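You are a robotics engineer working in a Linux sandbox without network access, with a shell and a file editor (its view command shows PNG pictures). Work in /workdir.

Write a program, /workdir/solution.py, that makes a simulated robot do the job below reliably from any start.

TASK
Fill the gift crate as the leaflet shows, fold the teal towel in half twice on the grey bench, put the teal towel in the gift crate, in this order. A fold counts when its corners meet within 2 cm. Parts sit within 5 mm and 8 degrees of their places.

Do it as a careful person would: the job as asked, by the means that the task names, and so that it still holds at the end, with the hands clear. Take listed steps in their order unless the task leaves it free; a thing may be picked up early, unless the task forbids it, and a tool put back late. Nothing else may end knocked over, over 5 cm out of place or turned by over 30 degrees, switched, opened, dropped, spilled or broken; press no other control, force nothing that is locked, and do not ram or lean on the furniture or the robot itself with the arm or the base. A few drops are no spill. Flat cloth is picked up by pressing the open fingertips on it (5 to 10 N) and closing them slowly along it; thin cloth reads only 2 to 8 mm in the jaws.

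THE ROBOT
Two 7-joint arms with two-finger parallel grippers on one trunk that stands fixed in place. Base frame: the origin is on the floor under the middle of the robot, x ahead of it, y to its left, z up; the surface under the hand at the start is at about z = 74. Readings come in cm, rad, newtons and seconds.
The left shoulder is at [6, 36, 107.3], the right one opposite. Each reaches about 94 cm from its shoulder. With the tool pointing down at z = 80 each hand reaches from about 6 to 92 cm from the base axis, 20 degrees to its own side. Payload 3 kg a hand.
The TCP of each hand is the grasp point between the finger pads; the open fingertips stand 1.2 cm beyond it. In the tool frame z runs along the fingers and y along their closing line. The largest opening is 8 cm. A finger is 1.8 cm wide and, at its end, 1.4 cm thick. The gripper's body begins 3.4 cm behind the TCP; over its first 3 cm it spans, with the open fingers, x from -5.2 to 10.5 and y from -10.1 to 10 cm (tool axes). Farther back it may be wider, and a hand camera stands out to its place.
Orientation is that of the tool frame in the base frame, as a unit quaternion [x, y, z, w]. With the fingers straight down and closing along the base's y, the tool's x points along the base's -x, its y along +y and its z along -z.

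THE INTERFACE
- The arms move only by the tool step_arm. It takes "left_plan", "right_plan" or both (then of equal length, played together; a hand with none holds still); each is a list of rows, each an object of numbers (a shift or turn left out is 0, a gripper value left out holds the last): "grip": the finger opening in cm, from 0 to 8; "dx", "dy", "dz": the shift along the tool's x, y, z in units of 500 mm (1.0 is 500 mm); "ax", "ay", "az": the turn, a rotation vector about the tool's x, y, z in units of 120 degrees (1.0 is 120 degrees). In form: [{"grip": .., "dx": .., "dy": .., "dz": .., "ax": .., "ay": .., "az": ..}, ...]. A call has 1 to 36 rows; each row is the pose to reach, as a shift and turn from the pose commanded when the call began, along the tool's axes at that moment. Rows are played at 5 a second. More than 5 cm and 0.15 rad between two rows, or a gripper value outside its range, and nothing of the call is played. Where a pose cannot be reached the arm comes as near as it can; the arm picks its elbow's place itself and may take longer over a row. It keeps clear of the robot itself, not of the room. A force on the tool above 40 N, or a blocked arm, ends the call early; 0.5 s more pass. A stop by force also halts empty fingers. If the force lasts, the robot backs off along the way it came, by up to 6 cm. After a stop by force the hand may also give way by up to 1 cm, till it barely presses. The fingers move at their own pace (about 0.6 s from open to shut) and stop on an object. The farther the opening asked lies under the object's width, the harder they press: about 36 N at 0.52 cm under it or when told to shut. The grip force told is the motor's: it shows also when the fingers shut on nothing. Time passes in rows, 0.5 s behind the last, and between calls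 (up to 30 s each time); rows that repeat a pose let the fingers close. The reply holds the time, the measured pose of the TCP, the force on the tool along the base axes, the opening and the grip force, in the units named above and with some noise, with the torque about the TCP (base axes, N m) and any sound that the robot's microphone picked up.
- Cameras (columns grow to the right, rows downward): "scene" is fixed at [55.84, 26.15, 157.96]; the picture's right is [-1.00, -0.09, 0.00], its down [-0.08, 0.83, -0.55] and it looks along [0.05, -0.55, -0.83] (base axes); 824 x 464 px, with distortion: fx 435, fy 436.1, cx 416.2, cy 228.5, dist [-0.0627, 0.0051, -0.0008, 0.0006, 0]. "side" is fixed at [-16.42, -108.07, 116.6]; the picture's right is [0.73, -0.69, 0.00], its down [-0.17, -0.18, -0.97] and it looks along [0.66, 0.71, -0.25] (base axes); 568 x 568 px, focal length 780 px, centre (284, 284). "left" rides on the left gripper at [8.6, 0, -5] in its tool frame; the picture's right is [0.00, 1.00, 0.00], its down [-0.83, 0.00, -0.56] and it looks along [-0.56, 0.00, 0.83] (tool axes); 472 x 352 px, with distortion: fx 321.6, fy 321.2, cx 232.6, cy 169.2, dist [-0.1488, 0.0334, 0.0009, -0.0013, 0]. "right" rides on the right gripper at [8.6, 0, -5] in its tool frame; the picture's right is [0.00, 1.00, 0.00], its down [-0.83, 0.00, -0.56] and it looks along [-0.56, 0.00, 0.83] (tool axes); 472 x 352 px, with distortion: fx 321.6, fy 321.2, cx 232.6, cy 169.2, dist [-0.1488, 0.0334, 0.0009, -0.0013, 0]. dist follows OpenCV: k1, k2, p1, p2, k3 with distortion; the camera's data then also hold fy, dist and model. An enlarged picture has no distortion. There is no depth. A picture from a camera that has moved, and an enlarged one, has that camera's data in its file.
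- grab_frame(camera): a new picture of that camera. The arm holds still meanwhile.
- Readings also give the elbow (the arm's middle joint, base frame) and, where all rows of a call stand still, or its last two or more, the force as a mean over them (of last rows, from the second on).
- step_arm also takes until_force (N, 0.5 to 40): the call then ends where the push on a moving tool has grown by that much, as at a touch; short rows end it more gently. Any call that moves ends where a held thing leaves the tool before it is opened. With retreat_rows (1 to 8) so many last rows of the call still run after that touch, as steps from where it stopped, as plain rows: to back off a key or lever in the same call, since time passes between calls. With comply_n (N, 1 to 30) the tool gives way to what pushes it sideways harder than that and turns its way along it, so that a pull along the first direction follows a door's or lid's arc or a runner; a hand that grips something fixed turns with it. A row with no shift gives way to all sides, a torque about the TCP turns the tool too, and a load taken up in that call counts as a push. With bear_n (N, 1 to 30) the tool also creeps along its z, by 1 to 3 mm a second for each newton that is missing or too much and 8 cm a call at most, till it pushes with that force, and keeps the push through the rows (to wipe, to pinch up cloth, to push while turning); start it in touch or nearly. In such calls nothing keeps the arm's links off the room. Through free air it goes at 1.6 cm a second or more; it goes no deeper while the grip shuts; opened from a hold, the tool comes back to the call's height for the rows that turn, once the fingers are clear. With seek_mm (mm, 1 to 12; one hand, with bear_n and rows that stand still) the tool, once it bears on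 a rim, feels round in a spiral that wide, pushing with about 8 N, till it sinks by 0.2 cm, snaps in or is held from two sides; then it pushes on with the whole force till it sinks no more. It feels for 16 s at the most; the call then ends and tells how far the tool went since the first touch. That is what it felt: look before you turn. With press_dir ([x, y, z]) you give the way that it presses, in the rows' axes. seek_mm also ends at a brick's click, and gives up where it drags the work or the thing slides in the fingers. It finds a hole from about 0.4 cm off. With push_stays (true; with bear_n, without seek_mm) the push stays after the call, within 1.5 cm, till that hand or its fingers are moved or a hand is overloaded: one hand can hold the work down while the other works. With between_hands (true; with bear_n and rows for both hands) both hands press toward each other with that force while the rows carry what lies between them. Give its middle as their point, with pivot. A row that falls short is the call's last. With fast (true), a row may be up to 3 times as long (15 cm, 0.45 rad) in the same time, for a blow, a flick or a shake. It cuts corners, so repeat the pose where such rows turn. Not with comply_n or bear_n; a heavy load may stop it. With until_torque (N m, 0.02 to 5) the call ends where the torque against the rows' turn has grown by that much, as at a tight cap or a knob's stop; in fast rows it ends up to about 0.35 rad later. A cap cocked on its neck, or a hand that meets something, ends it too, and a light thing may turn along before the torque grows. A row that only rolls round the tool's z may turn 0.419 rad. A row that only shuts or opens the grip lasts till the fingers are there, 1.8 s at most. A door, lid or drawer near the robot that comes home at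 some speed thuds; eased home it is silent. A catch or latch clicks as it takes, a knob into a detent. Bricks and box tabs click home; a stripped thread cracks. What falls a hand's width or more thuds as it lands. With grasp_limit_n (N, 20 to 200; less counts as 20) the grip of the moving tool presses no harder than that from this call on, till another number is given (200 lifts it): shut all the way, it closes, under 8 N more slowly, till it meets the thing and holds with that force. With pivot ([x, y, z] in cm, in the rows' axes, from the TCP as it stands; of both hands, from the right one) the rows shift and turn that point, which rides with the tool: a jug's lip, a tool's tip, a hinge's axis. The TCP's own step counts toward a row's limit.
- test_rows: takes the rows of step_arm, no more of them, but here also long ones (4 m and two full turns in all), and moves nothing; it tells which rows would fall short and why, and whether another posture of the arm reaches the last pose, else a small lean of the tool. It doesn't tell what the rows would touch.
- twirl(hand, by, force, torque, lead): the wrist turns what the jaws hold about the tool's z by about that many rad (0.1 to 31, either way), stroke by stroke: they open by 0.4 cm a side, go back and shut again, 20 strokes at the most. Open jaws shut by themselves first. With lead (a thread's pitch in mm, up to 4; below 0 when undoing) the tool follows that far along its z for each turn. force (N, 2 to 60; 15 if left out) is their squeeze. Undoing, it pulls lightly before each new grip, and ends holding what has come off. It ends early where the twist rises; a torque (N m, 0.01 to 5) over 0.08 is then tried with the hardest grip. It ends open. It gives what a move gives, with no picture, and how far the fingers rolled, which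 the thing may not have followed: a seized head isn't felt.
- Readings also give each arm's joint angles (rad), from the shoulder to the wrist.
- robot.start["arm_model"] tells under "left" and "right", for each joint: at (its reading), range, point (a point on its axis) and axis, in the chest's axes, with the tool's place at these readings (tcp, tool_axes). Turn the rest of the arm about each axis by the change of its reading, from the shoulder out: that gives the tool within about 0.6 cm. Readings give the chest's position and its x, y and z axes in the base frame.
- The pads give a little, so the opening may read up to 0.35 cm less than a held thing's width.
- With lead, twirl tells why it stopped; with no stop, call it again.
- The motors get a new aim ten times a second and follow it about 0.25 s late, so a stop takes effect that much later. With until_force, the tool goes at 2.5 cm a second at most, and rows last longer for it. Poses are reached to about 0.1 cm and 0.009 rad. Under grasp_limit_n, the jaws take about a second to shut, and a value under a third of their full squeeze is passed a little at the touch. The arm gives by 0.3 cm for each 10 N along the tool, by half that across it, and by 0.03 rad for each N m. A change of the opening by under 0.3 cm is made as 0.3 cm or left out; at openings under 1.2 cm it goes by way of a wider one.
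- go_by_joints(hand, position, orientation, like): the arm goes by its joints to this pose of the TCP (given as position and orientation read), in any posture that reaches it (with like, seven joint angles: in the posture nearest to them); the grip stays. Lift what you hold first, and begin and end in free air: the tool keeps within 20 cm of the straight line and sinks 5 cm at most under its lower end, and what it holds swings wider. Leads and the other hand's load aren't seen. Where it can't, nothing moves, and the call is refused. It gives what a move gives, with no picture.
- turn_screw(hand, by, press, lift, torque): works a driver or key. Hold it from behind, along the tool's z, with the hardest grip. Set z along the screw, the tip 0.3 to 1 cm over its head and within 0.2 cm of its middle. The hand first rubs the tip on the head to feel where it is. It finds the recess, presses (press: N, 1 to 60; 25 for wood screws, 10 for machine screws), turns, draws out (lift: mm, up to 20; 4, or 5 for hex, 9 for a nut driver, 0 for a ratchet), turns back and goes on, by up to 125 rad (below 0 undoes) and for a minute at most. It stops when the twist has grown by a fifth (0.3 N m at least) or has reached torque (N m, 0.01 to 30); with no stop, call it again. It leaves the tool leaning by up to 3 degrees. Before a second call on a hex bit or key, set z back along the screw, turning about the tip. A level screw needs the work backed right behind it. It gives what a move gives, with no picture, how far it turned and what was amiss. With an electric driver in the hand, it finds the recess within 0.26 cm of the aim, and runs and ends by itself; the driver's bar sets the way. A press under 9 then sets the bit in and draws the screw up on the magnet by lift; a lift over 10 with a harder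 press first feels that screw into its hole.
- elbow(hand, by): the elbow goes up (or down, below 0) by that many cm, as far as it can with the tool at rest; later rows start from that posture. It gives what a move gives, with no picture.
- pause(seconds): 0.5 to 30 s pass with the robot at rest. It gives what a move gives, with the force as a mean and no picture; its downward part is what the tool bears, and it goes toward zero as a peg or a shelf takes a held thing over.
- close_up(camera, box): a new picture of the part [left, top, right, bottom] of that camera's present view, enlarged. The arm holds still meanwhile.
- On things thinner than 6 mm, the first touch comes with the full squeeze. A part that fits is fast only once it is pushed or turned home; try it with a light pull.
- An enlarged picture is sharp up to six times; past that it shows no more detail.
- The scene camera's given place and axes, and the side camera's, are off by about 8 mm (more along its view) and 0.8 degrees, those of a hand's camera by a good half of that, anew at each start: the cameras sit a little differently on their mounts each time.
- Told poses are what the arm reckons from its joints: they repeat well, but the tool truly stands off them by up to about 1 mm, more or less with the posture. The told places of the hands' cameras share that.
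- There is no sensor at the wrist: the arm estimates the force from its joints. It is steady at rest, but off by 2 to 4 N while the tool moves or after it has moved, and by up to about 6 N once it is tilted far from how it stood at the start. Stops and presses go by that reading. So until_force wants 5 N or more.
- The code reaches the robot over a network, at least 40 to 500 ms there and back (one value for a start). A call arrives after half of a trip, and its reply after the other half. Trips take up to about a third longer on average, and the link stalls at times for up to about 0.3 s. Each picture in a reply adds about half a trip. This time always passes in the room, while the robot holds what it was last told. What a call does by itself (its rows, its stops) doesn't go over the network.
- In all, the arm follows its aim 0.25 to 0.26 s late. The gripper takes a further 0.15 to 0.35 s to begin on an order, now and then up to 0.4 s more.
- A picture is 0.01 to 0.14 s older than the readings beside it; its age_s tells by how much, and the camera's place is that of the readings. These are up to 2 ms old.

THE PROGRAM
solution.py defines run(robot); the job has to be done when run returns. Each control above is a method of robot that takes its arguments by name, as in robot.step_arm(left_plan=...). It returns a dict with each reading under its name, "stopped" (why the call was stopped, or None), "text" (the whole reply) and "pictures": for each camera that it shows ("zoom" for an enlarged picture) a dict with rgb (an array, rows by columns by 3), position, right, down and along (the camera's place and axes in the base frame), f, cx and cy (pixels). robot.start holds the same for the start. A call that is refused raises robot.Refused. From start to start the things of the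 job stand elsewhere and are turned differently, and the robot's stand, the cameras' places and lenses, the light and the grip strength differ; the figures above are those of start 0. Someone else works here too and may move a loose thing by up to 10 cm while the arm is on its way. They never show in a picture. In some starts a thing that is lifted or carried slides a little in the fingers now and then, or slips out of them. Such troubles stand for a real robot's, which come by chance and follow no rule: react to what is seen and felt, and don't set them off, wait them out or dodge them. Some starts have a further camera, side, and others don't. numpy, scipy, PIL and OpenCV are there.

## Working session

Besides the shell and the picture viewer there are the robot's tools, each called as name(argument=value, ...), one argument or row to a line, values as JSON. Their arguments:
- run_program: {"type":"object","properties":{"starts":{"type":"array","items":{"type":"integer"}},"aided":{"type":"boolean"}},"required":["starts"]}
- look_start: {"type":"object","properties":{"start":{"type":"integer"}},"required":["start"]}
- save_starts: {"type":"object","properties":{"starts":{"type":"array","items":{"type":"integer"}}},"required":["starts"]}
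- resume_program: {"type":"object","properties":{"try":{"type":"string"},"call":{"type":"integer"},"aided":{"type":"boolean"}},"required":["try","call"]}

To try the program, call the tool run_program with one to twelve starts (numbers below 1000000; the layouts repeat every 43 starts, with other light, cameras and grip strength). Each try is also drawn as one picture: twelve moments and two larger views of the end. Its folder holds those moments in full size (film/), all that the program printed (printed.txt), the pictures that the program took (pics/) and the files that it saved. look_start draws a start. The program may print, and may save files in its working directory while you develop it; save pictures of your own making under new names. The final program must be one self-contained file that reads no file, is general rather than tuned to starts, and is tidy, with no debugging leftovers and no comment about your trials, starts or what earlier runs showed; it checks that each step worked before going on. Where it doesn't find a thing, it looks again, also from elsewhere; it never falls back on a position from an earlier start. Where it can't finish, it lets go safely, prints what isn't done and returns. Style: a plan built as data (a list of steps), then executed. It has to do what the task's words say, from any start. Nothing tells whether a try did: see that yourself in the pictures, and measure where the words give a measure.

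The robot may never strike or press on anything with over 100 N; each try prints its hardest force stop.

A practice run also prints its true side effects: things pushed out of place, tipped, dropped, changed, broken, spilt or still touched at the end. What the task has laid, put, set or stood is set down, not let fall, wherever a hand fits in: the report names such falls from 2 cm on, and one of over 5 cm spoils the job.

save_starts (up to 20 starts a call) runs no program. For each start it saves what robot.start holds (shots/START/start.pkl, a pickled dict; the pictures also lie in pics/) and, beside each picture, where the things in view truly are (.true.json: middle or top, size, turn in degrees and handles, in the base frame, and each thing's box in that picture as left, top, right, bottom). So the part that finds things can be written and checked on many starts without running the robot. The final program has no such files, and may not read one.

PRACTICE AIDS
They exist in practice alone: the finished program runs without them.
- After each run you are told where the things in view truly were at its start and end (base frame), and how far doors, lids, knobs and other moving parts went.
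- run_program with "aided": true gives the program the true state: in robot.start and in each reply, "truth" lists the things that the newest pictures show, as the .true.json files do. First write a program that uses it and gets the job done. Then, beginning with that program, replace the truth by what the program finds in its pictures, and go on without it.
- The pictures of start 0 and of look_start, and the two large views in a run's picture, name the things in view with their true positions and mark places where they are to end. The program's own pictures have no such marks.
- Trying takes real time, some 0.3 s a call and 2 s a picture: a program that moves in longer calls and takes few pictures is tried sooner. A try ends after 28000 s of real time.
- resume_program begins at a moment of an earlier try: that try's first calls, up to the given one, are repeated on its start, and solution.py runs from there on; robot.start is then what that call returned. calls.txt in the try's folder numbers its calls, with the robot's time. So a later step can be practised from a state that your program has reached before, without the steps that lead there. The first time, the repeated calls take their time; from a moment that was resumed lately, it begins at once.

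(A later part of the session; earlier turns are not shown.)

```bash
cd /workdir; cat src/h_towel.py src/i_fold.py src/z_run.py
```

```text
# ---------------------------------------------------------------- spreading the towel

DEEP_FLAP = 4.5                             # what is taken of an edge that does not lie flat
INSET = 2.2                                 # the hands take an edge this far from its ends
# Laying out: how far the fingertips have gone along, their height, and how much of the run-up is left.
LAY_PATH = ((0.0, 33.0, 1.0), (0.0, 26.5, 1.0), (4.5, 21.0, 0.4), (13.5, 12.0, 0.15), (21.5, 4.5, 0.0), (26.2, 1.2, 0.0))
RUN_UPS = (6.0, 1.0)
# A two-handed lift lays the towel along the site (way 1) or against it; sense -1 turns the held edge backward.
Lay = namedtuple("Lay", "way sense run_up")


class Spoiled(Exception):
    """The towel does not lie as the step needs it."""


def lay_stops(site, lay, span=None):
    """Stops that lay the hanging towel on the site, for two hands so far apart or for one."""
    out = yaw_of(site) + 180 * (lay.way < 0)

    def stops(y):
        return [Stop(apply(site, (lay.way * (run - share * lay.run_up - 14.6), y, z)), out, LAND if z < 5 else AIR,
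                     lay.sense * lay.way) for run, z, share in LAY_PATH]

    return {hand: stops(sign * span / 2) for hand, sign in SIGN.items()} if span else stops(0.0)


def prepare_bench(world):
    """Makes both cameras ready and chooses where the towel is to lie."""
    helper = other(world.packer)
    world.park(world.packer)
    world.calibrate(helper)
    views = [see_towel(world)[1], *world.look_around("left", apply(world.bench(), (-16, 30, 0)), 40, (-40, 40))]
    world.front = find_front(world, views)
    square = np.array([(x, y, 0) for x, y in product((-15, 15), repeat=2)])
    sites = []
    for turn, depth, aside in product((0, -30, 30, -60, 60, -90, 90), (3, 5, 8, 12, 17), (16, 19, 22, 25, 28)):
        corners = square @ about("z", turn).T
        site = world.front @ standing((depth - corners[:, 0].min(), aside - corners[:, 1].min()), 0, turn)
        cost = abs(turn) / 30 + max(8 - depth, 0) / 4 + depth / 40 + abs(aside - 25) / 4
        if cost < min((cost for cost, _ in sites), default=np.inf) and on_free_bench(world, apply(site, 1.05 * square), 1):
            ways = [lay_stops(site, Lay(way, 1, 1.0), SIDE - 2 * INSET) for way in (-1, 1)]
            taking = {hand: [stops[-1]._replace(leeway=TAKE)] for hand, stops in ways[0].items()}
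            costs = [min(plan_strokes(None, stops)[0], 12) for stops in (taking, *ways)]
            sites.append((cost + costs[0] + min(costs[1:]) + 0.3 * max(costs[1:]), site))
    world.site = min(sites, key=lambda option: option[0])[1]


def pairs_of(outline, last_hold):
    """Pairs of the outline's tips: how well worth lifting, whether they seem to span an edge, and the two.

    What has hung lowest, or sticks out farthest, is likely to be one of the towel's own corners.
    """
    pairs, tips = [], outline.tips()
    origin = outline.points.mean(0) if last_hold is None else last_hold.mean(0)
    corner = max((tip for tip, _ in tips), key=lambda tip: length(tip - origin), default=None)
    for (a, angle_a), (b, angle_b) in permutations(tips, 2):
        span, out = length(b - a), normal_of(unit(b - a))
        bulge, depth = ((outline.points - a) @ out).max(), ((a - outline.points) @ out).max()
        if span < 18.5 or bulge > depth + 4 or (span > SIDE + 6 and outline.area > 600):
            continue
        square = sum(np.clip(1.3 - abs(angle - 90) / 30, 0, 1) for angle in (angle_a, angle_b))
        edge = square * np.clip(1.5 - bulge / 2, 0, 1) * np.clip(1.3 - abs(span - SIDE) / 5, 0, 1)
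        again = last_hold is not None and max(np.linalg.norm(last_hold - tip, axis=1).min() for tip in (a, b)) < 8
        worth = 4 * edge * (0.4 if again else 1) + min(span, SIDE) / 2.5 + (360 - angle_a - angle_b) / 60 - 4 * again
        worth += 3 * (corner is a or corner is b) * (outline.area < 600)
        pairs.append((worth, edge > 0.9, a, b))
    return sorted(pairs, key=lambda pair: -pair[0])


def lift_options(world, outline, last_hold, deep):
    """The ways to lift the towel by two places and lay it on the site."""
    for worth, is_edge, a, b in pairs_of(outline, last_hold)[:8]:
        along, flap = unit(b - a), FLAP[1] if is_edge and not deep else DEEP_FLAP
        pins = [outline.pin(point, normal_of(along), flap) for point in (a + INSET * along, b - INSET * along)]
        out, middle = bearing(normal_of(along)), np.mean(pins, axis=0)
        for lay in map(Lay._make, product((1, -1), (1, -1), RUN_UPS)):
            turn = wrap(yaw_of(world.site) + 180 * (lay.sense < 0) - out)
            if abs(turn) > 125:
                continue
            stops = lay_stops(world.site, lay, length(pins[1] - pins[0]))
            for hand, pin in zip(HANDS, pins[::-lay.sense]):
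                raised = 0.6 * middle + 0.4 * outline.middle + about("z", turn / 3)[:2, :2] @ (pin - middle)
                stops[hand][:0] = [Stop(lifted(pin, 0.6), out, TAKE), Stop(lifted(pin, 5), out, AIR),
                                   Stop(lifted(raised, 27), out + turn / 3, AIR)]
            slack = (RUN_UPS[0] - lay.run_up) * (0.4 if is_edge else 0.05)
            yield Option(abs(turn) / 90 + (0.5 if is_edge else 2.5) * (lay.way > 0) + slack - worth, stops, lay)


def stretch(arms, nips):
    """Moves the hands apart until the towel is taut; returns their distance, or None if one lets go."""
    along, start = unit(nips["left"].tip - nips["right"].tip), length(nips["left"].tip - nips["right"].tip)

    def pull_at(span):
        arms.play({hand: [(nip.moved(along * SIGN[hand] * (span - start) / 2).pose(), None)] * 3
                   for hand, nip in nips.items()})
        return (arms.force("right") - arms.force("left")) @ along / 2

    span = start - 2.4 * (start > 23)
    pull_at(span)
    span += 1.2
    slack, pull = pull_at(span), 0.0
    while pull < 2.5 and span < 35 and holding(arms, HANDS):
        span += 1.2
        pull = pull_at(span) - slack
    return span - pull / 3.5 if holding(arms, HANDS) else None


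def lift_and_lay(world, relief, lift):
    """Returns where the fingertips let go, or None."""
    arms, first, span = world.arms, at_stop(lift.strokes, 0), None
    if not hover(world, first):
        return None
    if not pinch(arms, first, 1, 1.2):
        release(arms, first)
        return None
    if carry(arms, {hand: nips[1:4] for hand, nips in lift.strokes.items()}, 3.0):
        span = stretch(arms, at_stop(lift.strokes, 3))
    if span:
        _, laying = plan_strokes(relief, lay_stops(world.site, lift.details, span), 1, [nip.side for nip in first.values()])
        laying = laying or {hand: nips[3:] for hand, nips in lift.strokes.items()}
        if carry(arms, laying, 2.0):
            release(arms, at_stop(laying, -1))
            world.towel_spot = world.site[:2, 3]
            return np.array([nips[-1].tip[:2] for nips in laying.values()])
    put_down(world, HANDS)
    return None


def take_alone(world, relief, choices, onward):
    """One hand pinches the towel by the first choice of (pin, out) that it can, and goes on by the easiest way."""
    for pinches in choices:
        options = []
        for hand, (pin, out) in product(HANDS, pinches):
            top = 1.0 if relief.gaps(lifted(pin + heading(out) * SWEEP / 2, 0), 2) > -0.1 else CRATE_TOP
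            options += [Option(0.0, {hand: [Stop(lifted(pin, top), out, TAKE), *stops]}) for stops in onward(pin, out)]
        chosen = choose(world, relief, options)
        if chosen and hover(world, at_stop(chosen.strokes, 0)):
            onward = {hand: nips[1:] for hand, nips in chosen.strokes.items()}
            if pinch(world.arms, at_stop(chosen.strokes, 0), 1, 2.0) and carry(world.arms, onward):
                release(world.arms, at_stop(chosen.strokes, -1))
                world.towel_spot = world.site[:2, 3]
            else:
                put_down(world, chosen.strokes)
            return
    raise Failed("the towel cannot be taken where it lies")


def pinches_at(point):
    return [(point - heading(out) * SWEEP / 2, out) for out in range(0, 360, 45)]


def inner_points(outline):
    """The place deepest inside the outline, then places just inside its tips."""
    ring = outline.points.astype(np.float32)
    grid = [outline.middle + step for step in product(range(-9, 10), repeat=2)]
    deepest = max(grid, key=lambda point: cv2.pointPolygonTest(ring, tuple(point), True))
    return [deepest] + [tip + 3 * unit(deepest - tip) for tip, _ in sorted(outline.tips(), key=lambda tip: tip[1])]


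def slide(world, relief, outline, shift):
    """Pulls the towel along the bench as it lies."""
    by_edge = [[(outline.pin(outline.points.mean(0), out, DEEP_FLAP), bearing(out))]
               for out in (heading(bearing(shift) + turn) for turn in (0, -20, 20))]
    take_alone(world, relief, by_edge + [pinches_at(point) for point in inner_points(outline)],
               lambda pin, out: [[Stop(lifted(place, 2.5), out, SET) for place in (pin, pin + shift)]])


def hang_and_lay(world, relief, outline, attempt):
    """Lifts the towel with one hand until it falls open, and lays it down along the site."""
    def onward(pin, out):
        sense = 1 if abs(wrap(out - yaw_of(world.site))) <= 90 else -1
        return [[Stop(lifted(pin, 38), out, AIR), *lay_stops(world.site, Lay(way, sense, RUN_UPS[1]))] for way in (1, -1)]

    points = inner_points(outline)
    take_alone(world, relief, map(pinches_at, np.roll(points, -attempt, axis=0)), onward)


def better_places(world, outline):
    """Shifts that take the towel to the middle of the site, to the bench's front, and near the crate as well."""
    x, y, _ = apply(invert(world.front), [lifted(point, 0) for point in outline.points]).min(0)
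    shifts = [world.site[:2, 3] - outline.middle, *(world.front[:2, :2] @ (-1 - x, aside) for aside in (0, 16 - y))]
    return [shift for shift in shifts if length(shift) > 3]


def spread_towel(world):
    """Lifts the towel by two places and lays it out, again and again, until it lies flat and can be folded."""
    last_hold, widest, in_vain = None, 0.0, 0
    for attempt in range(24):
        (outline, _), relief = see_towel(world), Relief(world, None, 12)
        flat, back = outline.is_neat(1), world.site[:2, 3] + world.front[:2, 0] - outline.middle
        if flat and on_free_bench(world, outline.corners, 0.5) and choose(
                world, relief, fold_options(world, relief, outline.corners, 1, None)):
            return
        if flat and length(back) > 2:
            last_hold = slide(world, relief, outline, back)
            continue
        widest, in_vain = max(widest, outline.area), 0 if outline.area > widest + 40 else in_vain + 1
        deep = last_hold is None and not flat
        options = list(lift_options(world, outline, last_hold, deep))
        for shift in better_places(world, outline) if on_free_bench(world, [outline.middle]) else ():
            moved = lift_options(world, outline.moved(shift), None if last_hold is None else last_hold + shift, deep)
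            options += [option._replace(cost=option.cost + 2.5 + in_vain, details=shift) for option in moved]
        lift = choose(world, relief, options)
        if lift is None or in_vain > 5:
            last_hold, widest = hang_and_lay(world, relief, outline, attempt), 0.0
        elif isinstance(lift.details, Lay):
            last_hold = lift_and_lay(world, relief, lift)
        else:
            slide(world, relief, outline, lift.details)
            last_hold = None if last_hold is None else last_hold + lift.details
    raise Failed("the towel does not come flat")
# ---------------------------------------------------------------- folding the towel and putting it away

# Folding: the share of the way across, and the height of the fingertips.
FOLD_PATH = ((0.0, 2.8), (0.15, 6.8), (0.5, 12.0), (0.8, 8.0))
BEYOND = {1: 0.9, 2: 0.85}                  # layers: how much farther than the mirror image the fingers go
SKEW = 0.8                                  # the second fold pushes its inner layer out, so the first sets it back
OFF_CENTRE = 3.0                            # the folded towel is carried nearer to its loose corners
# Drawing the folded towel over the crate's wall: how far the fingertips are short of their last place, and their height.
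STOW_PATH = ((18.0, 14.0), (11.5, 11.5), (6.5, 8.0), (2.5, 4.8), (0.0, 2.2))
# A hand takes the edge at one corner and lands by another; aside is its place from there along the edge.
Hold = namedtuple("Hold", "corner landing aside")


def see_sheet(world, layers, floor=0.0):
    """The corners of the towel, anticlockwise, if it lies as a neat rectangle of so many layers."""
    outline, view = see_towel(world, layers, floor)
    if not outline.is_neat(layers):
        raise Spoiled(f"the towel does not lie neatly in {layers} layers")
    seen = [seen_corner(view, outline.corners, k, layers, floor) for k in range(4)]
    return np.array([rough if corner is None else corner for rough, corner in zip(outline.corners, seen)])


def outward(corners, k):
    """The outward direction of the side that begins at this corner."""
    return normal_of(unit(corners[(k + 1) % 4] - corners[k % 4]))


def on_free_bench(world, points, margin=2.5):
    x, y, _ = apply(invert(world.front), [lifted(point, 0) for point in points]).T
    return x.min() > margin and y.min() > 13.5 and y.max() < 62


def fold_stops(corners, k, hold, layers, drag):
    """The stops that take this side to the opposite one, after pulling the towel some way along."""
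    out, far = outward(corners, k), outward(corners, k + 2)
    pin = corners[hold.corner] - FLAP[layers] * out - hold.aside * normal_of(out)
    landing = corners[hold.landing] + (BEYOND[layers] - FLAP[layers]) * far + hold.aside * normal_of(far) + drag * out
    start = pin + drag * out
    stops = [Stop(lifted(pin, 0.4 * layers), bearing(out), TAKE), Stop(lifted(pin, 2.0), bearing(out), SET)]
    stops += [Stop(lifted(start + (landing - start) * share, z), bearing(out), SWING) for share, z in FOLD_PATH]
    return stops + [Stop(lifted(landing + back * out, 0.8 + 0.8 * layers + z), bearing(far), LAND, -1)
                    for back, z in ((1.2, 2.2), (0.0, 0.0))]


def fold_holds(world, corners, layers, open_side):
    """The sides that can be folded over, with the hands' holds."""
    for k in range(4):
        ends = [(k, (k - 1) % 4), ((k + 1) % 4, (k + 2) % 4)]
        along = -normal_of(outward(corners, k))
        if layers == 1:
            holds = [Hold(*ends[0], INSET), Hold(*ends[1], -INSET)]
            for way in (1, -1):
                if way * along @ world.site[:2, 1] < 0.6:
                    yield k, dict(zip(HANDS, holds[::way]))
        elif abs(along @ open_side) > 0.7 and (world.skew is None or outward(corners, k) @ world.skew < 0):
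            way = 1 if along @ open_side < 0 else -1
            inset = length(corners[ends[0][0]] - corners[ends[1][0]]) / 2 - 1.0
            for hand in HANDS:
                yield k, {hand: Hold(*ends[way < 0], way * inset)}


def fold_options(world, relief, corners, layers, open_side):
    """The ways to fold the towel, each with its corners afterwards and the direction of its open side."""
    stowing = {}
    for (k, holds), drag in product(fold_holds(world, corners, layers, open_side), (0, 4, 8, 12)):
        out = outward(corners, k)
        folded = corners + drag * out
        for near, far in ((k, k - 1), ((k + 1) % 4, (k + 2) % 4)):
            folded[near] = (folded[near] + folded[far]) / 2
        if not on_free_bench(world, folded):
            continue
        if layers == 2 and (k, drag) not in stowing:
            later = choose(world, relief, stow_options(world, folded, {1: open_side, 2: -out}), 4, False)
            stowing[k, drag] = later.cost if later else 20
        cost = drag / 3 + (1 + out @ world.site[:2, 0] if layers == 1 else stowing[k, drag])
        stops = {hand: fold_stops(corners, k, hold, layers, drag) for hand, hold in holds.items()}
        yield Option(cost, stops, (folded, outward(corners, k + 2)))


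def sight_edge(views, stops, edge, layers):
    """How the hands must shift for the towel's edge to be so far beyond their stops, or None if it is not near."""
    shifts = {}
    for hand, stop in stops.items():
        out = heading(stop.out)
        spot = stop.tip[:2] + edge * out
        shift = edge_shift(views, spot - 2 * normal_of(out), spot + 2 * normal_of(out), out, layers, 0.0)
        if shift is None:
            return None
        shifts[hand] = shift * out
    return shifts


def sight_drift(views, corners, far, layers):
    """How far the towel's far end is seen to have drifted sideways from these corners."""
    drifts = []
    for corner in sorted(corners, key=lambda corner: -corner @ far)[:2]:
        out = normal_of(far) * np.sign((corner - corners.mean(0)) @ normal_of(far))
        shift = edge_shift(views, corner - 1.5 * far, corner - 5 * far, out, layers, 0.0)
        drifts += [shift * out] if shift is not None and abs(shift) < 1.5 else []
    return np.mean(drifts, axis=0) if drifts else np.zeros(2)


def take_edge(world, option, layers):
    """Pinches all layers at the option's first stops; returns its strokes, shifted to where the edge was, or None."""
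    arms = world.arms
    if not hover(world, at_stop(option.strokes, 0)):
        return None
    shifts = sight_edge([world.look(hand) for hand in option.stops], at_stop(option.stops, 0), FLAP[layers], layers)
    if not shifts:
        return None
    strokes = {hand: [nip.moved(shifts[hand]) for nip in nips] for hand, nips in option.strokes.items()}
    nips = at_stop(strokes, 0)
    if pinch(arms, nips, layers):
        return strokes
    release(arms, nips)
    return None


def skews_for(world, relief, fold):
    """How each hand sets the top layer askew in the first fold, to suit the easiest second fold."""
    (folded, far), world.skew = fold.details, None
    across = normal_of(far)
    longer = folded + 1.5 * np.outer(np.sign((folded - folded.mean(0)) @ across), across)
    second = choose(world, relief, fold_options(world, relief, longer, 2, far), 2, False)
    world.skew = SKEW * (second.details[1] if second else across)
    return {hand: world.skew + SKEW / 2 * far * np.sign((stops[-1].tip[:2] - folded.mean(0)) @ world.skew)
            for hand, stops in fold.stops.items()}


def fold_towel(world, layers):
    """Folds the towel, which lies in so many layers, in half."""
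    arms = world.arms
    for _ in range(4):
        corners, relief = see_sheet(world, layers), Relief(world, None, 12)
        fold = choose(world, relief, fold_options(world, relief, corners, layers, world.open_sides.get(1)), layers)
        if fold is None:
            raise Spoiled("the towel cannot be folded where it lies")
        skews = skews_for(world, relief, fold) if layers == 1 else dict.fromkeys(HANDS, np.zeros(2))
        strokes = take_edge(world, fold, layers)
        if strokes is None:
            continue
        swing = {hand: nips[1:4] + [nip.moved(share * skews[hand]) for nip, (share, _) in zip(nips[4:], FOLD_PATH[2:])]
                 for hand, nips in strokes.items()}
        if carry(arms, swing, 2.0):
            views = [world.look(hand) for hand in strokes]
            shifts = sight_edge(views, at_stop(fold.stops, -1), FLAP[layers] - BEYOND[layers], layers)
            drift = sight_drift(views, *fold.details, layers)
            landing = {hand: [nip.moved(skews[hand] + drift + (shifts[hand] if shifts else 0)) for nip in nips[-2:]]
                       for hand, nips in (fold.strokes if shifts else strokes).items()}
            if carry(arms, landing, 1.5):
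                release(arms, at_stop(landing, -1))
                world.towel_spot, world.open_sides[layers] = fold.details[0].mean(0), fold.details[1]
                return
        put_down(world, strokes)
    raise Spoiled("the towel's edge cannot be taken")


def stow_options(world, corners, open_sides):
    """The ways to take the folded towel by its spine and draw it into its bay, or else to the crate's side."""
    k = min(range(4), key=lambda k: outward(corners, k) @ open_sides[2])
    out = outward(corners, k)
    aside = OFF_CENTRE * np.sign(open_sides[1] @ normal_of(out)) * normal_of(out)
    pin = (corners[k] + corners[(k + 1) % 4]) / 2 - FLAP[4] * out + aside
    way = yaw_of(world.crate.pose) + (90 if world.crate.pose[:2, 0] @ world.front[:2, 0] < 0 else -90)
    bay = apply(world.crate.pose, (*BAY.mean(0), 0))[:2] - 0.4 * heading(way)
    beside, short = apply(world.front, (11, 32, 0))[:2], wrap(way - bearing(out))
    for hand, turn, (middle, floor, cost) in product(HANDS, (short, short - 360 * np.sign(short)),
                                                     ((bay, CRATE_FLOOR, 0), (beside, 0.0, 8))):
        if length(middle - corners.mean(0)) < 6 or abs(turn) > 225:
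            continue
        turning = about("z", turn)[:2, :2]
        last = middle + turning @ (pin - corners.mean(0))
        stops = [Stop(lifted(pin, 1.5), bearing(out), TAKE), Stop(lifted(pin, 4.5), bearing(out), SWING),
                 Stop(lifted(pin - 2 * out, 14), bearing(out), SWING),
                 Stop(lifted(pin - 2 * out, 14), bearing(out) + turn / 2, SWING)]
        stops += [Stop(lifted(last - back * heading(way) * (1 if floor else 0.6), floor + z), way, SWING if back else SET)
                  for back, z in STOW_PATH]
        yield Option(cost + abs(turn) / 120, {hand: stops},
                     (middle, floor, {fold: turning @ side for fold, side in open_sides.items()}))


def stow_towel(world):
    """Carries the folded towel into the crate."""
    arms = world.arms
    world.park(other(world.packer))
    world.relocate_crate(world.packer)
    for _ in range(5):
        corners = see_sheet(world, 4)
        stowing = choose(world, Relief(world, None, 12), stow_options(world, corners, world.open_sides), 4)
        if stowing is None:
            raise Spoiled("the folded towel cannot be taken where it lies")
        strokes = take_edge(world, stowing, 4)
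        if strokes is None:
            continue
        (hand, raising), (_, lowering) = *strokes.items(), *stowing.strokes.items()
        if not (carry(arms, {hand: raising[1:4] + lowering[4:5]}, 2.0) and carry(arms, {hand: lowering[5:]}, 1.3)):
            put_down(world, [hand])
            raise Spoiled("the towel slipped on the way")
        release(arms, {hand: lowering[-1]}, FLAP[4])
        world.towel_spot, floor, world.open_sides = stowing.details
        if floor:
            return
    raise Spoiled("the folded towel cannot be taken")


def check_towel(world):
    corners = see_sheet(world, 4, CRATE_FLOOR)
    inside = apply(invert(world.crate.pose), [lifted(corner, 0) for corner in corners])[:, :2]
    if (inside < BAY[0] - 0.5).any() or (inside > BAY[1] + 0.5).any():
        raise Spoiled("the towel does not lie inside the crate")


# ---------------------------------------------------------------- the plan

Step = namedtuple("Step", "goal action arguments", defaults=[()])
SPREAD = Step("spread the towel", spread_towel)
PLAN = [
    Step("find the things", World.survey),
    *(Step(f"put the {name} in its place", pack, (name,)) for name in PARTS),
    Step("check the filled crate", check_packing),
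    Step("choose a place for folding", prepare_bench),
    SPREAD,
    Step("fold the towel in half", fold_towel, (1,)),
    Step("fold it in half again", fold_towel, (2,)),
    Step("put the towel in the crate", stow_towel),
    Step("check the towel in the crate", check_towel),
]
FRESH_STARTS = 4


def run(robot):
    world, number, restarts = World(Arms(robot)), 0, 0
    while number < len(PLAN):
        try:
            PLAN[number].action(world, *PLAN[number].arguments)
            number += 1
        except (Spoiled, Failed, robot.Refused) as trouble:
            if not isinstance(trouble, Spoiled) or restarts == FRESH_STARTS:
                print(f"Stopped: {trouble}. Not done: " + "; ".join(step.goal for step in PLAN[number:]))
                break
            number, restarts = PLAN.index(SPREAD), restarts + 1
    for hand in HANDS:
        world.park(hand)
```

```bash
cd /workdir; cat src/d_world.py; cat dev/hook.py dev/towel.py dev/vary.py dev/only.py
```

```text
# ---------------------------------------------------------------- what stands where

SEARCH_LEVELS = (0.0, HOLDER_FLOOR, 1.0, HOLDER_TOP, INSERT_TOP)


class World:
    """The things on the bench as they were last seen, and the ways of looking for them."""

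    def __init__(self, arms):
        self.arms, self.cameras = arms, {hand: Camera() for hand in HANDS}
        self.crate, self.holder = make_crate(), make_holder()
        self.parts = {name: Body(name, part.solids) for name, part in PARTS.items()}
        self.packed, self.misses, self.packer, self.just_found = set(), [], None, None
        self.front = self.site = self.towel_spot = self.skew = None
        self.open_sides = {}                # for each fold, the way from its crease to the edges that it has brought together

    def bodies(self, but=None):
        things = (self.crate, self.holder, *self.parts.values())
        return [body for body in things if body.pose is not None and not (but and body.name == but.name)]

    def bench(self):
        """A frame under the crate's middle whose x points to the back of the bench."""
        yaw, place = yaw_of(self.crate.pose), self.crate.pose[:3, 3]
        yaw += 180 * (abs(wrap(yaw - bearing(place))) > 90)
        if self.holder.pose is not None:
            yaw += wrap(yaw_of(self.holder.pose) - yaw, 180) / 2
        return standing(place, BENCH_Z, yaw)

    def leaflet(self):
        """A leaning board in front of where the leaflet stands, behind the crate and the holder."""
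        bench = self.bench()
        back = max(apply(invert(bench) @ body.pose, [(-end, 0, 0), (end, 0, 0)])[:, 0].max()
                   for body, end in ((self.crate, 17.3), (self.holder, 16.0)) if body.pose is not None)
        board = box((0, 20), (-62, 28), (0, 33), "bench")
        return Body("leaflet", [board], bench @ pose((back + 3.0, 0, 0), about("y", 36)))

    def on_bench(self, origin, rays):
        """Which rays meet the part of the bench where the job's things can be."""
        hits = origin + rays * (BENCH_Z - origin[2]) / np.minimum(rays[:, 2:], -1e-3)
        x, y, _ = apply(invert(self.bench()), hits).T
        return (np.abs(x) < 34) & (np.abs(y) < 65)

    def seat(self, part):
        return self.crate.pose @ pose(PARTS[part.name].seat)

    def is_seated(self, part):
        off = invert(self.seat(part)) @ part.pose
        turned = 0 if part.round else abs(wrap(yaw_of(off), 180))
        return length(off[:2, 3]) < 0.6 and abs(off[2, 3]) < 0.45 and max(tilt_of(off), turned) < 7

    def note(self, part):
        """Parts in their places ride with the crate from now on."""
        self.packed.discard(part.name)
        if self.is_seated(part):
            self.packed.add(part.name)
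            part.pose = self.seat(part)

    def put_crate(self, frame):
        self.crate.pose = frame
        for name in self.packed:
            self.parts[name].pose = self.seat(self.parts[name])

    def parking(self, hand):
        place = (46, min(self.crate.pose[1, 3] + 52, 46), 111) if hand == "left" else (42, -56, 111)
        return pose(place, tool_axes(0))

    def park(self, hand):
        """Takes the open hand up and out of the other's way."""
        if length((self.arms.pose(hand) - self.parking(hand))[:3, 3]) > 3:
            self.arms.travel(hand, self.parking(hand), 8)
            if self.arms.is_wound(hand):
                self.arms.unwind(hand)

    # ------------------------------------------------------------ looking

    def look(self, hand):
        picture = self.arms.call("grab_frame", camera=hand)["pictures"][hand]
        return View(picture, self.cameras[hand], self.arms.pose(hand), self.arms.width(hand))

    def look_around(self, hand, target, distance, turns, steepest=-20):
        views = []
        for turn in turns:
            self.arms.travel(hand, viewpoint(hand, target, distance, turn, steepest))
            views.append(self.look(hand))
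        return views

    def survey(self):
        """Finds the crate, the holder and the parts."""
        for reach, side, pitch in ((44, 22, -8), (46, 16, 15), (34, 30, -20)):
            views = []
            for hand, y in zip(HANDS, (side, -side)):
                self.arms.travel(hand, pose((reach, y, 114), tool_axes(0, pitch)), 8)
                views.append(self.look(hand))
            if self.find_crate(views):
                middle = apply(self.bench(), (0, -11, 0))
                self.packer = min(HANDS, key=lambda hand: length(middle - SHOULDER[hand]))
                self.park(other(self.packer))
                if self.calibrate(self.packer, views):
                    break
        else:
            raise Failed("the crate was not found")
        self.take_stock()

    def find_crate(self, views):
        found = search(self.crate, views, [], lambda origin, rays: 1, [0.0], False)
        if found and found[0][1] > 50 * len(views):
            self.put_crate(found[0][0])
            return True
        return False

    def calibrate(self, hand, earlier=()):
        """Learns how the hand's camera sits on its mount from views of the crate."""
        camera, middle = self.cameras[hand], self.crate.pose[:3, 3] + UP * 3
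        turns = (-65, 0, 65) if hand == self.packer else SIGN[hand] * np.array((-70, -25, 20))
        views = self.look_around(hand, middle, 38, turns)
        views += self.look_around(hand, apply(self.bench(), (0, -16, 4)), 42, (35, -35)) * (hand == self.packer)
        earlier = [view for view in earlier if view.camera is camera]
        for chosen in (views + earlier, views):
            camera.mount = np.zeros(6)
            share = align(self.crate, chosen, self.bodies(self.crate), freedom(self.crate.pose),
                          (2, 1, 0.5, 0.25, 0.25), camera)
            self.put_crate(self.crate.pose)
            camera.calibrated = share > 0.65
            if camera.calibrated or not self.find_crate(views):
                break
        return camera.calibrated

    def follow_crate(self, views):
        """Brings the crate's pose up to date if it is near where it was."""
        crate = self.crate.at(self.crate.pose)
        share = align(crate, views, self.bodies(crate), freedom(crate.pose, slide=0.5, turn=0.03))
        if share > 0.4:
            self.put_crate(crate.pose)
        return share > 0.4

    def relocate_crate(self, hand):
        for distance, turns in ((40, (-30, 30)), (52, (-50, 0, 50))):
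            views = self.look_around(hand, self.crate.pose[:3, 3], distance, turns)
            if self.follow_crate(views) or (self.find_crate(views) and self.follow_crate(views)):
                return views
        raise Failed("the crate was not found again")

    def find_holder(self, views):
        """Tries the poses that pairs of parts in their pockets would give the holder."""
        loose = [part for part in self.parts.values() if part.pose is not None and part.name not in self.packed]
        stock = np.array([(*PARTS[part.name].stock, 0) for part in loose])
        seen = np.array([(*part.pose[:2, 3], BENCH_Z) for part in loose])
        guesses = []
        for a, b in combinations(range(len(loose)), 2):
            axes = about("z", bearing(seen[b] - seen[a]) - bearing(stock[b] - stock[a]))
            frame = pose((seen[a] + seen[b] - axes @ (stock[a] + stock[b])) / 2, axes)
            guesses.append((np.minimum(np.linalg.norm(apply(frame, stock) - seen, axis=1), 1.5).sum(), frame))
        frames = [frame for _, frame in sorted(guesses, key=lambda guess: guess[0])[:2]]
        best = 0.3
        for frame in frames + [self.holder.pose] * (self.holder.pose is not None):
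            holder = self.holder.at(frame)
            share = align(holder, views, self.bodies(holder), freedom(frame, slide=0.7, turn=0.05))
            if share > best:
                best, self.holder.pose = share, holder.pose

    def take_stock(self):
        """Finds the parts that stand to the right of the crate; the least colourful ones come last."""
        views = self.look_around(self.packer, apply(self.bench(), (0, -22, 4)), 42, (-35, 35))
        order = sorted(self.parts.values(), key=lambda part: {"black": 1, "white": 2}.get(part.solids[0].colour, 0))
        for part in order:
            self.find(part, views, False)
        self.find_holder(views)
        for part in order:
            if part.pose is None or self.stand(part, views) < 0.35:
                self.locate(part)

    def levels(self, part):
        """The heights on which the part can rest where it is, the likeliest first."""
        foot = np.append(part.middle[:2], BENCH_Z + 0.3)
        if self.crate.distance(foot) < 0 or length((self.seat(part) - part.pose)[:2, 3]) < 1:
            return PARTS[part.name].seat[2], CRATE_FLOOR, INSERT_TOP
        if self.holder.pose is None or self.holder.distance(foot) < 0:
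            return HOLDER_FLOOR, HOLDER_TOP
        return 0.0,

    def stand(self, part, views):
        """Aligns a part that is known to stand upright."""
        part.pose = standing(part.middle, BENCH_Z + self.levels(part)[0], yaw_of(part.pose))
        return align(part, views, self.bodies(part), freedom(part.pose))

    def settle(self, part, views):
        """Aligns the part freely, and rests it on a level if it all but stands or lies there."""
        others = self.bodies(part)
        share = align(part, views, others, freedom(part.pose, 1.0, 1.0, 0.2, 0.2), (0.8, 0.4, 0.2, 0.2))
        up, middle, best = part.pose[2, :3], part.middle, share - 0.1
        sides = [UP, -UP, unit(up * (1, 1, 0))] if part.round else [*np.eye(3), *-np.eye(3)]
        side = max(sides, key=lambda side: side @ up)
        axes = Rotation.align_vectors([UP], [part.pose[:3, :3] @ side])[0].as_matrix() @ part.pose[:3, :3]
        rise = length(side * (*part.half[:2], part.height / 2))
        for level in self.levels(part) if side @ up > 0.985 else ():
            lift = BENCH_Z + level + rise - middle[2]
            resting = part.at(pose(middle + UP * lift, axes) @ pose(-UP * part.height / 2))
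            fit = align(resting, views, others, freedom(resting.pose), (0.4, 0.2)) if abs(lift) < 1.1 else 0.0
            if fit - 0.05 * abs(lift) > best:
                best, share, part.pose = fit - 0.05 * abs(lift), fit, resting.pose
        return share

    def find(self, part, views, tumbled):
        """Searches the views for the part; a tumbled one may lie in any way."""
        others, best, tried = self.bodies(part), 0.0, []
        found = search(part, views, others, self.on_bench, SEARCH_LEVELS[:5 if tumbled else 2], tumbled)
        for frame, score in found:
            if score < 0.4 * found[0][1] or any(np.abs(frame - old)[:3, 2:].max() < 0.25 for old in tried):
                continue
            tried.append(frame)
            trial = part.at(frame)
            share = self.settle(trial, views) if tumbled else self.stand(trial, views)
            turn = upturn(trial, views, others) if tumbled and len(part.solids) == 1 else 0
            if turn:
                trial.pose = trial.turned(about("x", turn))
                share = self.settle(trial, views)
            colours, cover = agreement(trial, views, others)
            quality = share ** 2 * (colours + 0.4) * cover ** 0.5
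            if share > 0.35 and quality > best:
                best, part.pose = quality, trial.pose
        if best:
            self.note(part)
        return best > 0

    def confirm(self, part, views):
        """Refines the part's pose and says whether it still is where it was."""
        trial = part.at(part.pose)
        share = align(trial, views, self.bodies(part), freedom(part.pose, slide=0.3, turn=0.06))
        if share < 0.5 or length(trial.middle - part.middle) > 0.8:
            return False
        part.pose = trial.pose
        return True

    def locate(self, part):
        """Looks for the part round its last place, then farther off, and checks its neighbours too."""
        bench = self.bench()
        near = apply(bench, (0, -22, 3)) if part.pose is None else np.append(part.middle[:2], BENCH_Z + 3)
        elsewhere = [apply(bench, (x, y, 2)) for x, y in ((0, -26), (-4, 0), (0, 24), (0, -46), (16, -12))]
        self.packed.discard(part.name)
        for spot, distance in [(near, 32)] + [(spot, 46) for spot in elsewhere]:
            for _ in range(2):
                views = self.look_around(self.packer, spot, distance, (-60, 60), 0)
                views += self.look_around(self.packer, spot, distance, (0,))
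                self.review(views, part)
                if not self.find(part, views, True):
                    break
                if distance < 40 and length(part.middle - spot) < 9:
                    self.just_found = part
                    return
                spot, distance = part.middle, 32
        raise Failed(f"the {part.name} was not found")

    def review(self, views, sought):
        """Checks the other things that the views show."""
        def shown(body):
            return sum(len(visible_edges(view, body, self.bodies(body))[0]) for view in views)

        if shown(self.crate) > 300 and not self.follow_crate(views):
            self.relocate_crate(self.packer)
        for part in self.parts.values():
            if part is not sought and part.pose is not None and part.name not in self.packed:
                if shown(part) > 30 and not self.confirm(part, views):
                    self.find(part, views, True)
        self.find_holder(views)




# ---- dev hook
import pickle,time,traceback
np.set_printoptions(suppress=True,precision=2,linewidth=170)
NAMES={'gift card':'gift card','hand cream jar':'hand cream jar','lotion bottle':'small lotion bottle','body wash bottle':'small body wash bottle','shampoo bottle':'small shampoo bottle','nail brush carton':'nail brush carton','scent roller':'scent roller','lip balm':'lip balm','soap carton':'guest soap carton','gift crate':'gift crate','holder':'toiletries holder'}
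TR=[];QL=[];LOG=[];TRUTH={};CTX={'t':0,'n':0,'tag':[]}
def say(*a): TR.append('%d|%.0f '%(CTX['n'],CTX['t'])+' '.join(str(x) for x in a))
def _wrap(owner,name,after=None,tag=True):
    g=globals(); old=getattr(owner,name) if owner else g[name]
    def new(*a,**k):
        if tag: CTX['tag'].append(name)
        try: r=old(*a,**k)
        finally:
            if tag: CTX['tag'].pop()
        if after: after(r,*a,**k)
        return r
    if owner: setattr(owner,name,new)
    else: g[name]=new
def _call(r,s,control,**k):
    CTX['n']+=1; CTX['t']=r.get('time',CTX['t'])
    for t in r.get('truth') or []:
        if 'top' not in t: TRUTH[t['name']]=t
    if r.get('stopped') and 'as much' not in r['stopped']: say('  STOP',CTX['tag'][-1:],r['stopped'][:110],*[(r[h+'_position'],r[h+'_elbow'],r[h+'_wrist_force']) for h in HANDS if h+'_plan' in k and 'seek_mm' not in k and 'left the' not in r['stopped']])
    if control=='elbow': say('  elbow',k['hand'])
    for h in HANDS:
        q=r.get(h+'_joint angles')
        if q: QL.append((CTX['n'],CTX['tag'][-1:],control,h,q,r[h+'_elbow'],s.pose(h)))
        if q and abs(q[2]-CTX.get(h,0))>.2 and max(abs(q[2]),abs(CTX.get(h,0)))>.65: CTX[h]=q[2]; say('  q3',h,'%.1f'%q[2],CTX['tag'][-1:],control[:2],'ey%.0f'%r[h+'_elbow'][1],'tw%.0f'%twist(h,s.pose(h)))
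    if 'out of reach' in r.get('text','') and control!='elbow': say('  SHORT',CTX['tag'][-1:])
    if 'seek_mm' in k: say('  SEEK',(r['stopped'] or '')[:80])
_wrap(Arms,'call',_call,False)
def _look(v,w,h): CTX['w']=w; LOG.append(dict(cam=h,tag='/'.join(CTX['tag']),pic=v.picture,T=dict(TRUTH),tool=v.tool,w=w.arms.width(h),t=CTX['t'],n=CTX['n'],mount=v.camera.mount.copy(),poses={b.name:b.pose.copy() for b in w.bodies()}))
_wrap(World,'look',_look,False)
def err(b):
    t=TRUTH.get(NAMES[b.name])
    return 'err %s tilt %.0f/%.0f'%(b.middle-t['centre'],tilt_of(b.pose),t['tilt']) if t and b.pose is not None else 'tilt %.0f'%tilt_of(b.pose) if b.pose is not None else None
def _plan(mv,w,rl,p,held=None,may=True):
    if mv.hold is not None:
        f=lambda F:'tw%d l%d'%(twist(w.packer,F@mv.hold),np.degrees(np.arccos(min(1,-(F@mv.hold)[2,2]))))
        say(p.name[:9],'c%.1f w%.1f'%(mv.cost,mv.width),mv.hold[:3,3]-UP*p.height,f(mv.start),f(mv.goal),('direct' if mv.direct else 'REST')+' REPLAN'*bool(held),'dz%.1f'%(mv.goal[2,3]-w.seat(p)[2,3]))
_wrap(None,'plan_move',_plan)
_wrap(World,'locate',lambda r,w,p:say('  LOCATED',p.name[:9],'crate xy',apply(invert(w.crate.pose),p.middle),'axis',p.pose[:3,2]@w.crate.pose[:3,:3],err(p),'packed'*(p.name in w.packed),'LOG',len(LOG)))
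_wrap(World,'relocate_crate',lambda r,w,h:say('  RELOCATED crate'))
_wrap(World,'confirm',lambda r,w,p,v:r or say('  unconfirmed',CTX['tag'][-1:],p.name[:9],err(p),'LOG',len(LOG)),False)
_wrap(World,'take_stock',lambda r,w:say('stock',w.packer,'worst',max((length(b.middle[:2]-TRUTH[NAMES[b.name]]['centre'][:2]),b.name) for b in w.bodies()) if TRUTH else ''))
_wrap(None,'measure_hold',lambda r,w,p,h,v:(length((r-h)[:3,3])>.4 or abs(r-h)[:3,:3].max()>.04) and say('  hold changed',(r-h)[:3,3],'%.0f deg'%(abs(r-h)[:3,:3].max()*57),err(p)))
_wrap(None,'bring',lambda r,w,rl,p,mv,h:r or say('  LOST',p.name[:9],w.arms.width(w.packer)))
_wrap(None,'pick_up',lambda r,w,p,mv:r is None and say('  not picked'))
_cr=Arms.can_reach
def can_reach(s,goals):
    r=_cr(s,goals)
    if not r: say('  cannot',s.robot.test_rows(**{h+'_plan':s.rows(s.pose(h),p) for h,p in s.paths(goals,shift=40.,turn=1.2).items()})['text'][:130].replace('\n',' '))
    return r
Arms.can_reach=can_reach
#EXTRA
_run=run
def run(robot):
    for t in robot.start.get('truth') or []:
        if 'top' not in t: TRUTH[t['name']]=t
    try: _run(robot)
    except Exception: say(traceback.format_exc()); print(traceback.format_exc()[-300:])
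    finally:
        say('end'); open('trace.txt','w').write('\n'.join(TR)+'\n'); pickle.dump(LOG,open('log.pkl','wb')); pickle.dump(QL,open('q.pkl','wb'))

# ---- towel hooks
def tw():
    t=TRUTH.get('teal towel')
    return (np.array(t['own_corners']),t['lies_open'],t['top_z']) if t else (np.zeros((4,3)),0,0)
def _see(r,w,layers=1,floor=0.):
    o=r[0]; C,op,top=tw(); LOG[-1].update(outline=o.points,layers=layers)
    say('see L%d'%layers,'area %.0f'%o.area,o.sides,'gap %.1f'%max(np.linalg.norm(o.points-c,axis=1).min() for c in o.corners),'open',op,'top',top,'LOG',len(LOG)-1)
_wrap(None,'see_towel',_see)
def _sheet(r,w,layers,floor=0.):
    C,op,top=tw(); D=np.linalg.norm(C[:,None]-C,axis=2)
    if layers==1: say('sheet err',np.array([C[np.linalg.norm(C[:,:2]-c,axis=1).argmin(),:2]-c for c in r]).ravel(),'z',C[:,2]); return
    u=w.open_sides[min(layers,3)//3+1]; A=np.c_[u,-normal_of(u)]
    if layers==2:
        S=C[np.argsort(C[:,:2]@A[:,1])]; P=[p[np.argsort(p[:,2])] for p in (S[:2],S[2:])]
        say('RESULT fold1',*[(p[1,:2]-p[0,:2])@A for p in P],'z',*[p[:,2] for p in P]); return
    S=C[np.argsort(C[:,2])]
    if (S[0,:2]-r.mean(0))@A[:,1]<0: A[:,1]*=-1
    say('RESULT',('crate' if floor else 'fold2'),'max %.1f h%.1f'%(D.max(),np.linalg.norm((C[:,None]-C)[...,:2],axis=2).max()),*((S[1:,:2]-S[0,:2])@A),'z',S[:,2],apply(invert(w.crate.pose),lifted(r.mean(0),0))[:2] if floor else '')
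_wrap(None,'see_sheet',_sheet)
_wrap(None,'pinch',lambda r,a,n,l,c=0:say('pinch',[(h,a.width(h),round(float(a.pose(h)[2,3]),2),int(p.roll),int(p.pitch),int(twist(h,p.pose()))) for h,p in n.items()]))
_wrap(None,'stretch',lambda r,a,n:say('stretch %.1f'%length(n['left'].tip-n['right'].tip),r and round(r,1)))
def _ch(r,w,rl,o,layers=1,tested=True):
    if not tested: return
    if not r: say('no option'); return
    d=r.details; n=r.strokes
    say('chose %.1f'%r.cost,tuple(d) if isinstance(d,Lay) else ('far %.0f'%bearing(d[1]) if np.ndim(d[1]) else 'floor %.1f'%d[1]) if isinstance(d,tuple) else d,[(h[0],s[0].side,int(s[-1].roll),int(s[-1].pitch),int(r.stops[h][-1].out)) for h,s in n.items()],
        'drag %.0f'%length(d[0].mean(0)-LOG[-1]['outline'].mean(0)-d[1]*7.4) if isinstance(d,tuple) and not isinstance(d,Lay) and np.ndim(d[1]) else '')
    LOG[-1].update(pins=[s[0].tip for s in n.values()])
_wrap(None,'choose',_ch)
_wrap(None,'slide',lambda r,w,rl,o,s:say('  slid',s))
_wrap(Arms,'unwind',lambda r,a,h:a.is_wound(h) and say('  still wound',h),False)
_wrap(None,'sight_edge',lambda r,v,s,e,l:say('  unseen edge LOG',len(LOG)) if r is None else say('sight',[round(float(r[h]@heading(s[h].out)),2) for h in s]))
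_wrap(None,'sight_drift',lambda r,v,c,f,l:say('drift %.2f'%(r@-normal_of(f))),False)
_rel=release
def release(a,nips,opening=SWEEP):
    if TRUTH and 'fold_towel' in CTX['tag']:
        CTX['w'].look(list(nips)[0]); C=tw()[0]
        if len(nips)==2:
            q=lambda C:[np.round([(c-n.tip)@np.append(heading(n.yaw+90*n.side),0),c[2]-74],1) for n in nips.values() for c in sorted(C,key=lambda c:length(c[:2]-n.tip[:2]))[:2]]
            b=q(C); _rel(a,nips,opening); CTX['w'].look('left'); say('land',*b,'->',*q(tw()[0])); return
    _rel(a,nips,opening)
_wrap(None,'fold_towel')
PLAN=[s._replace(action=fold_towel) if 'fold' in s.goal.split() else s for s in PLAN]
_wrap(None,'put_down',lambda r,w,h:say('  PUT DOWN'))
_wrap(None,'hover',lambda r,w,n:r or say('  no hover'))
_wrap(None,'hang_and_lay',lambda r,*a:say('  hung'))
_wrap(None,'carry',lambda r,a,s,*k:r or say('  carry failed',[a.width(h) for h in s]))
def vary(w): pass
def _prep(w):
    vary(w)
    prepare_bench(w); s=invert(w.front)@w.site; say('site',s[:2,3],'%.0f'%yaw_of(s),'front',w.front[:2,3],'%.1f'%yaw_of(w.front),[c.calibrated for c in w.cameras.values()])
PLAN=[s._replace(action=_prep) if s.action is prepare_bench else s for s in PLAN]

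def vary(w):
    k=int(w.crate.pose[0,3]*1000)
    FLAP[1]=(2.3,2.8)[k%2]; say('TURN',FLAP[1])
PLAN=[s for s in PLAN if s.action not in (pack,check_packing)]; FRESH_STARTS=0
```

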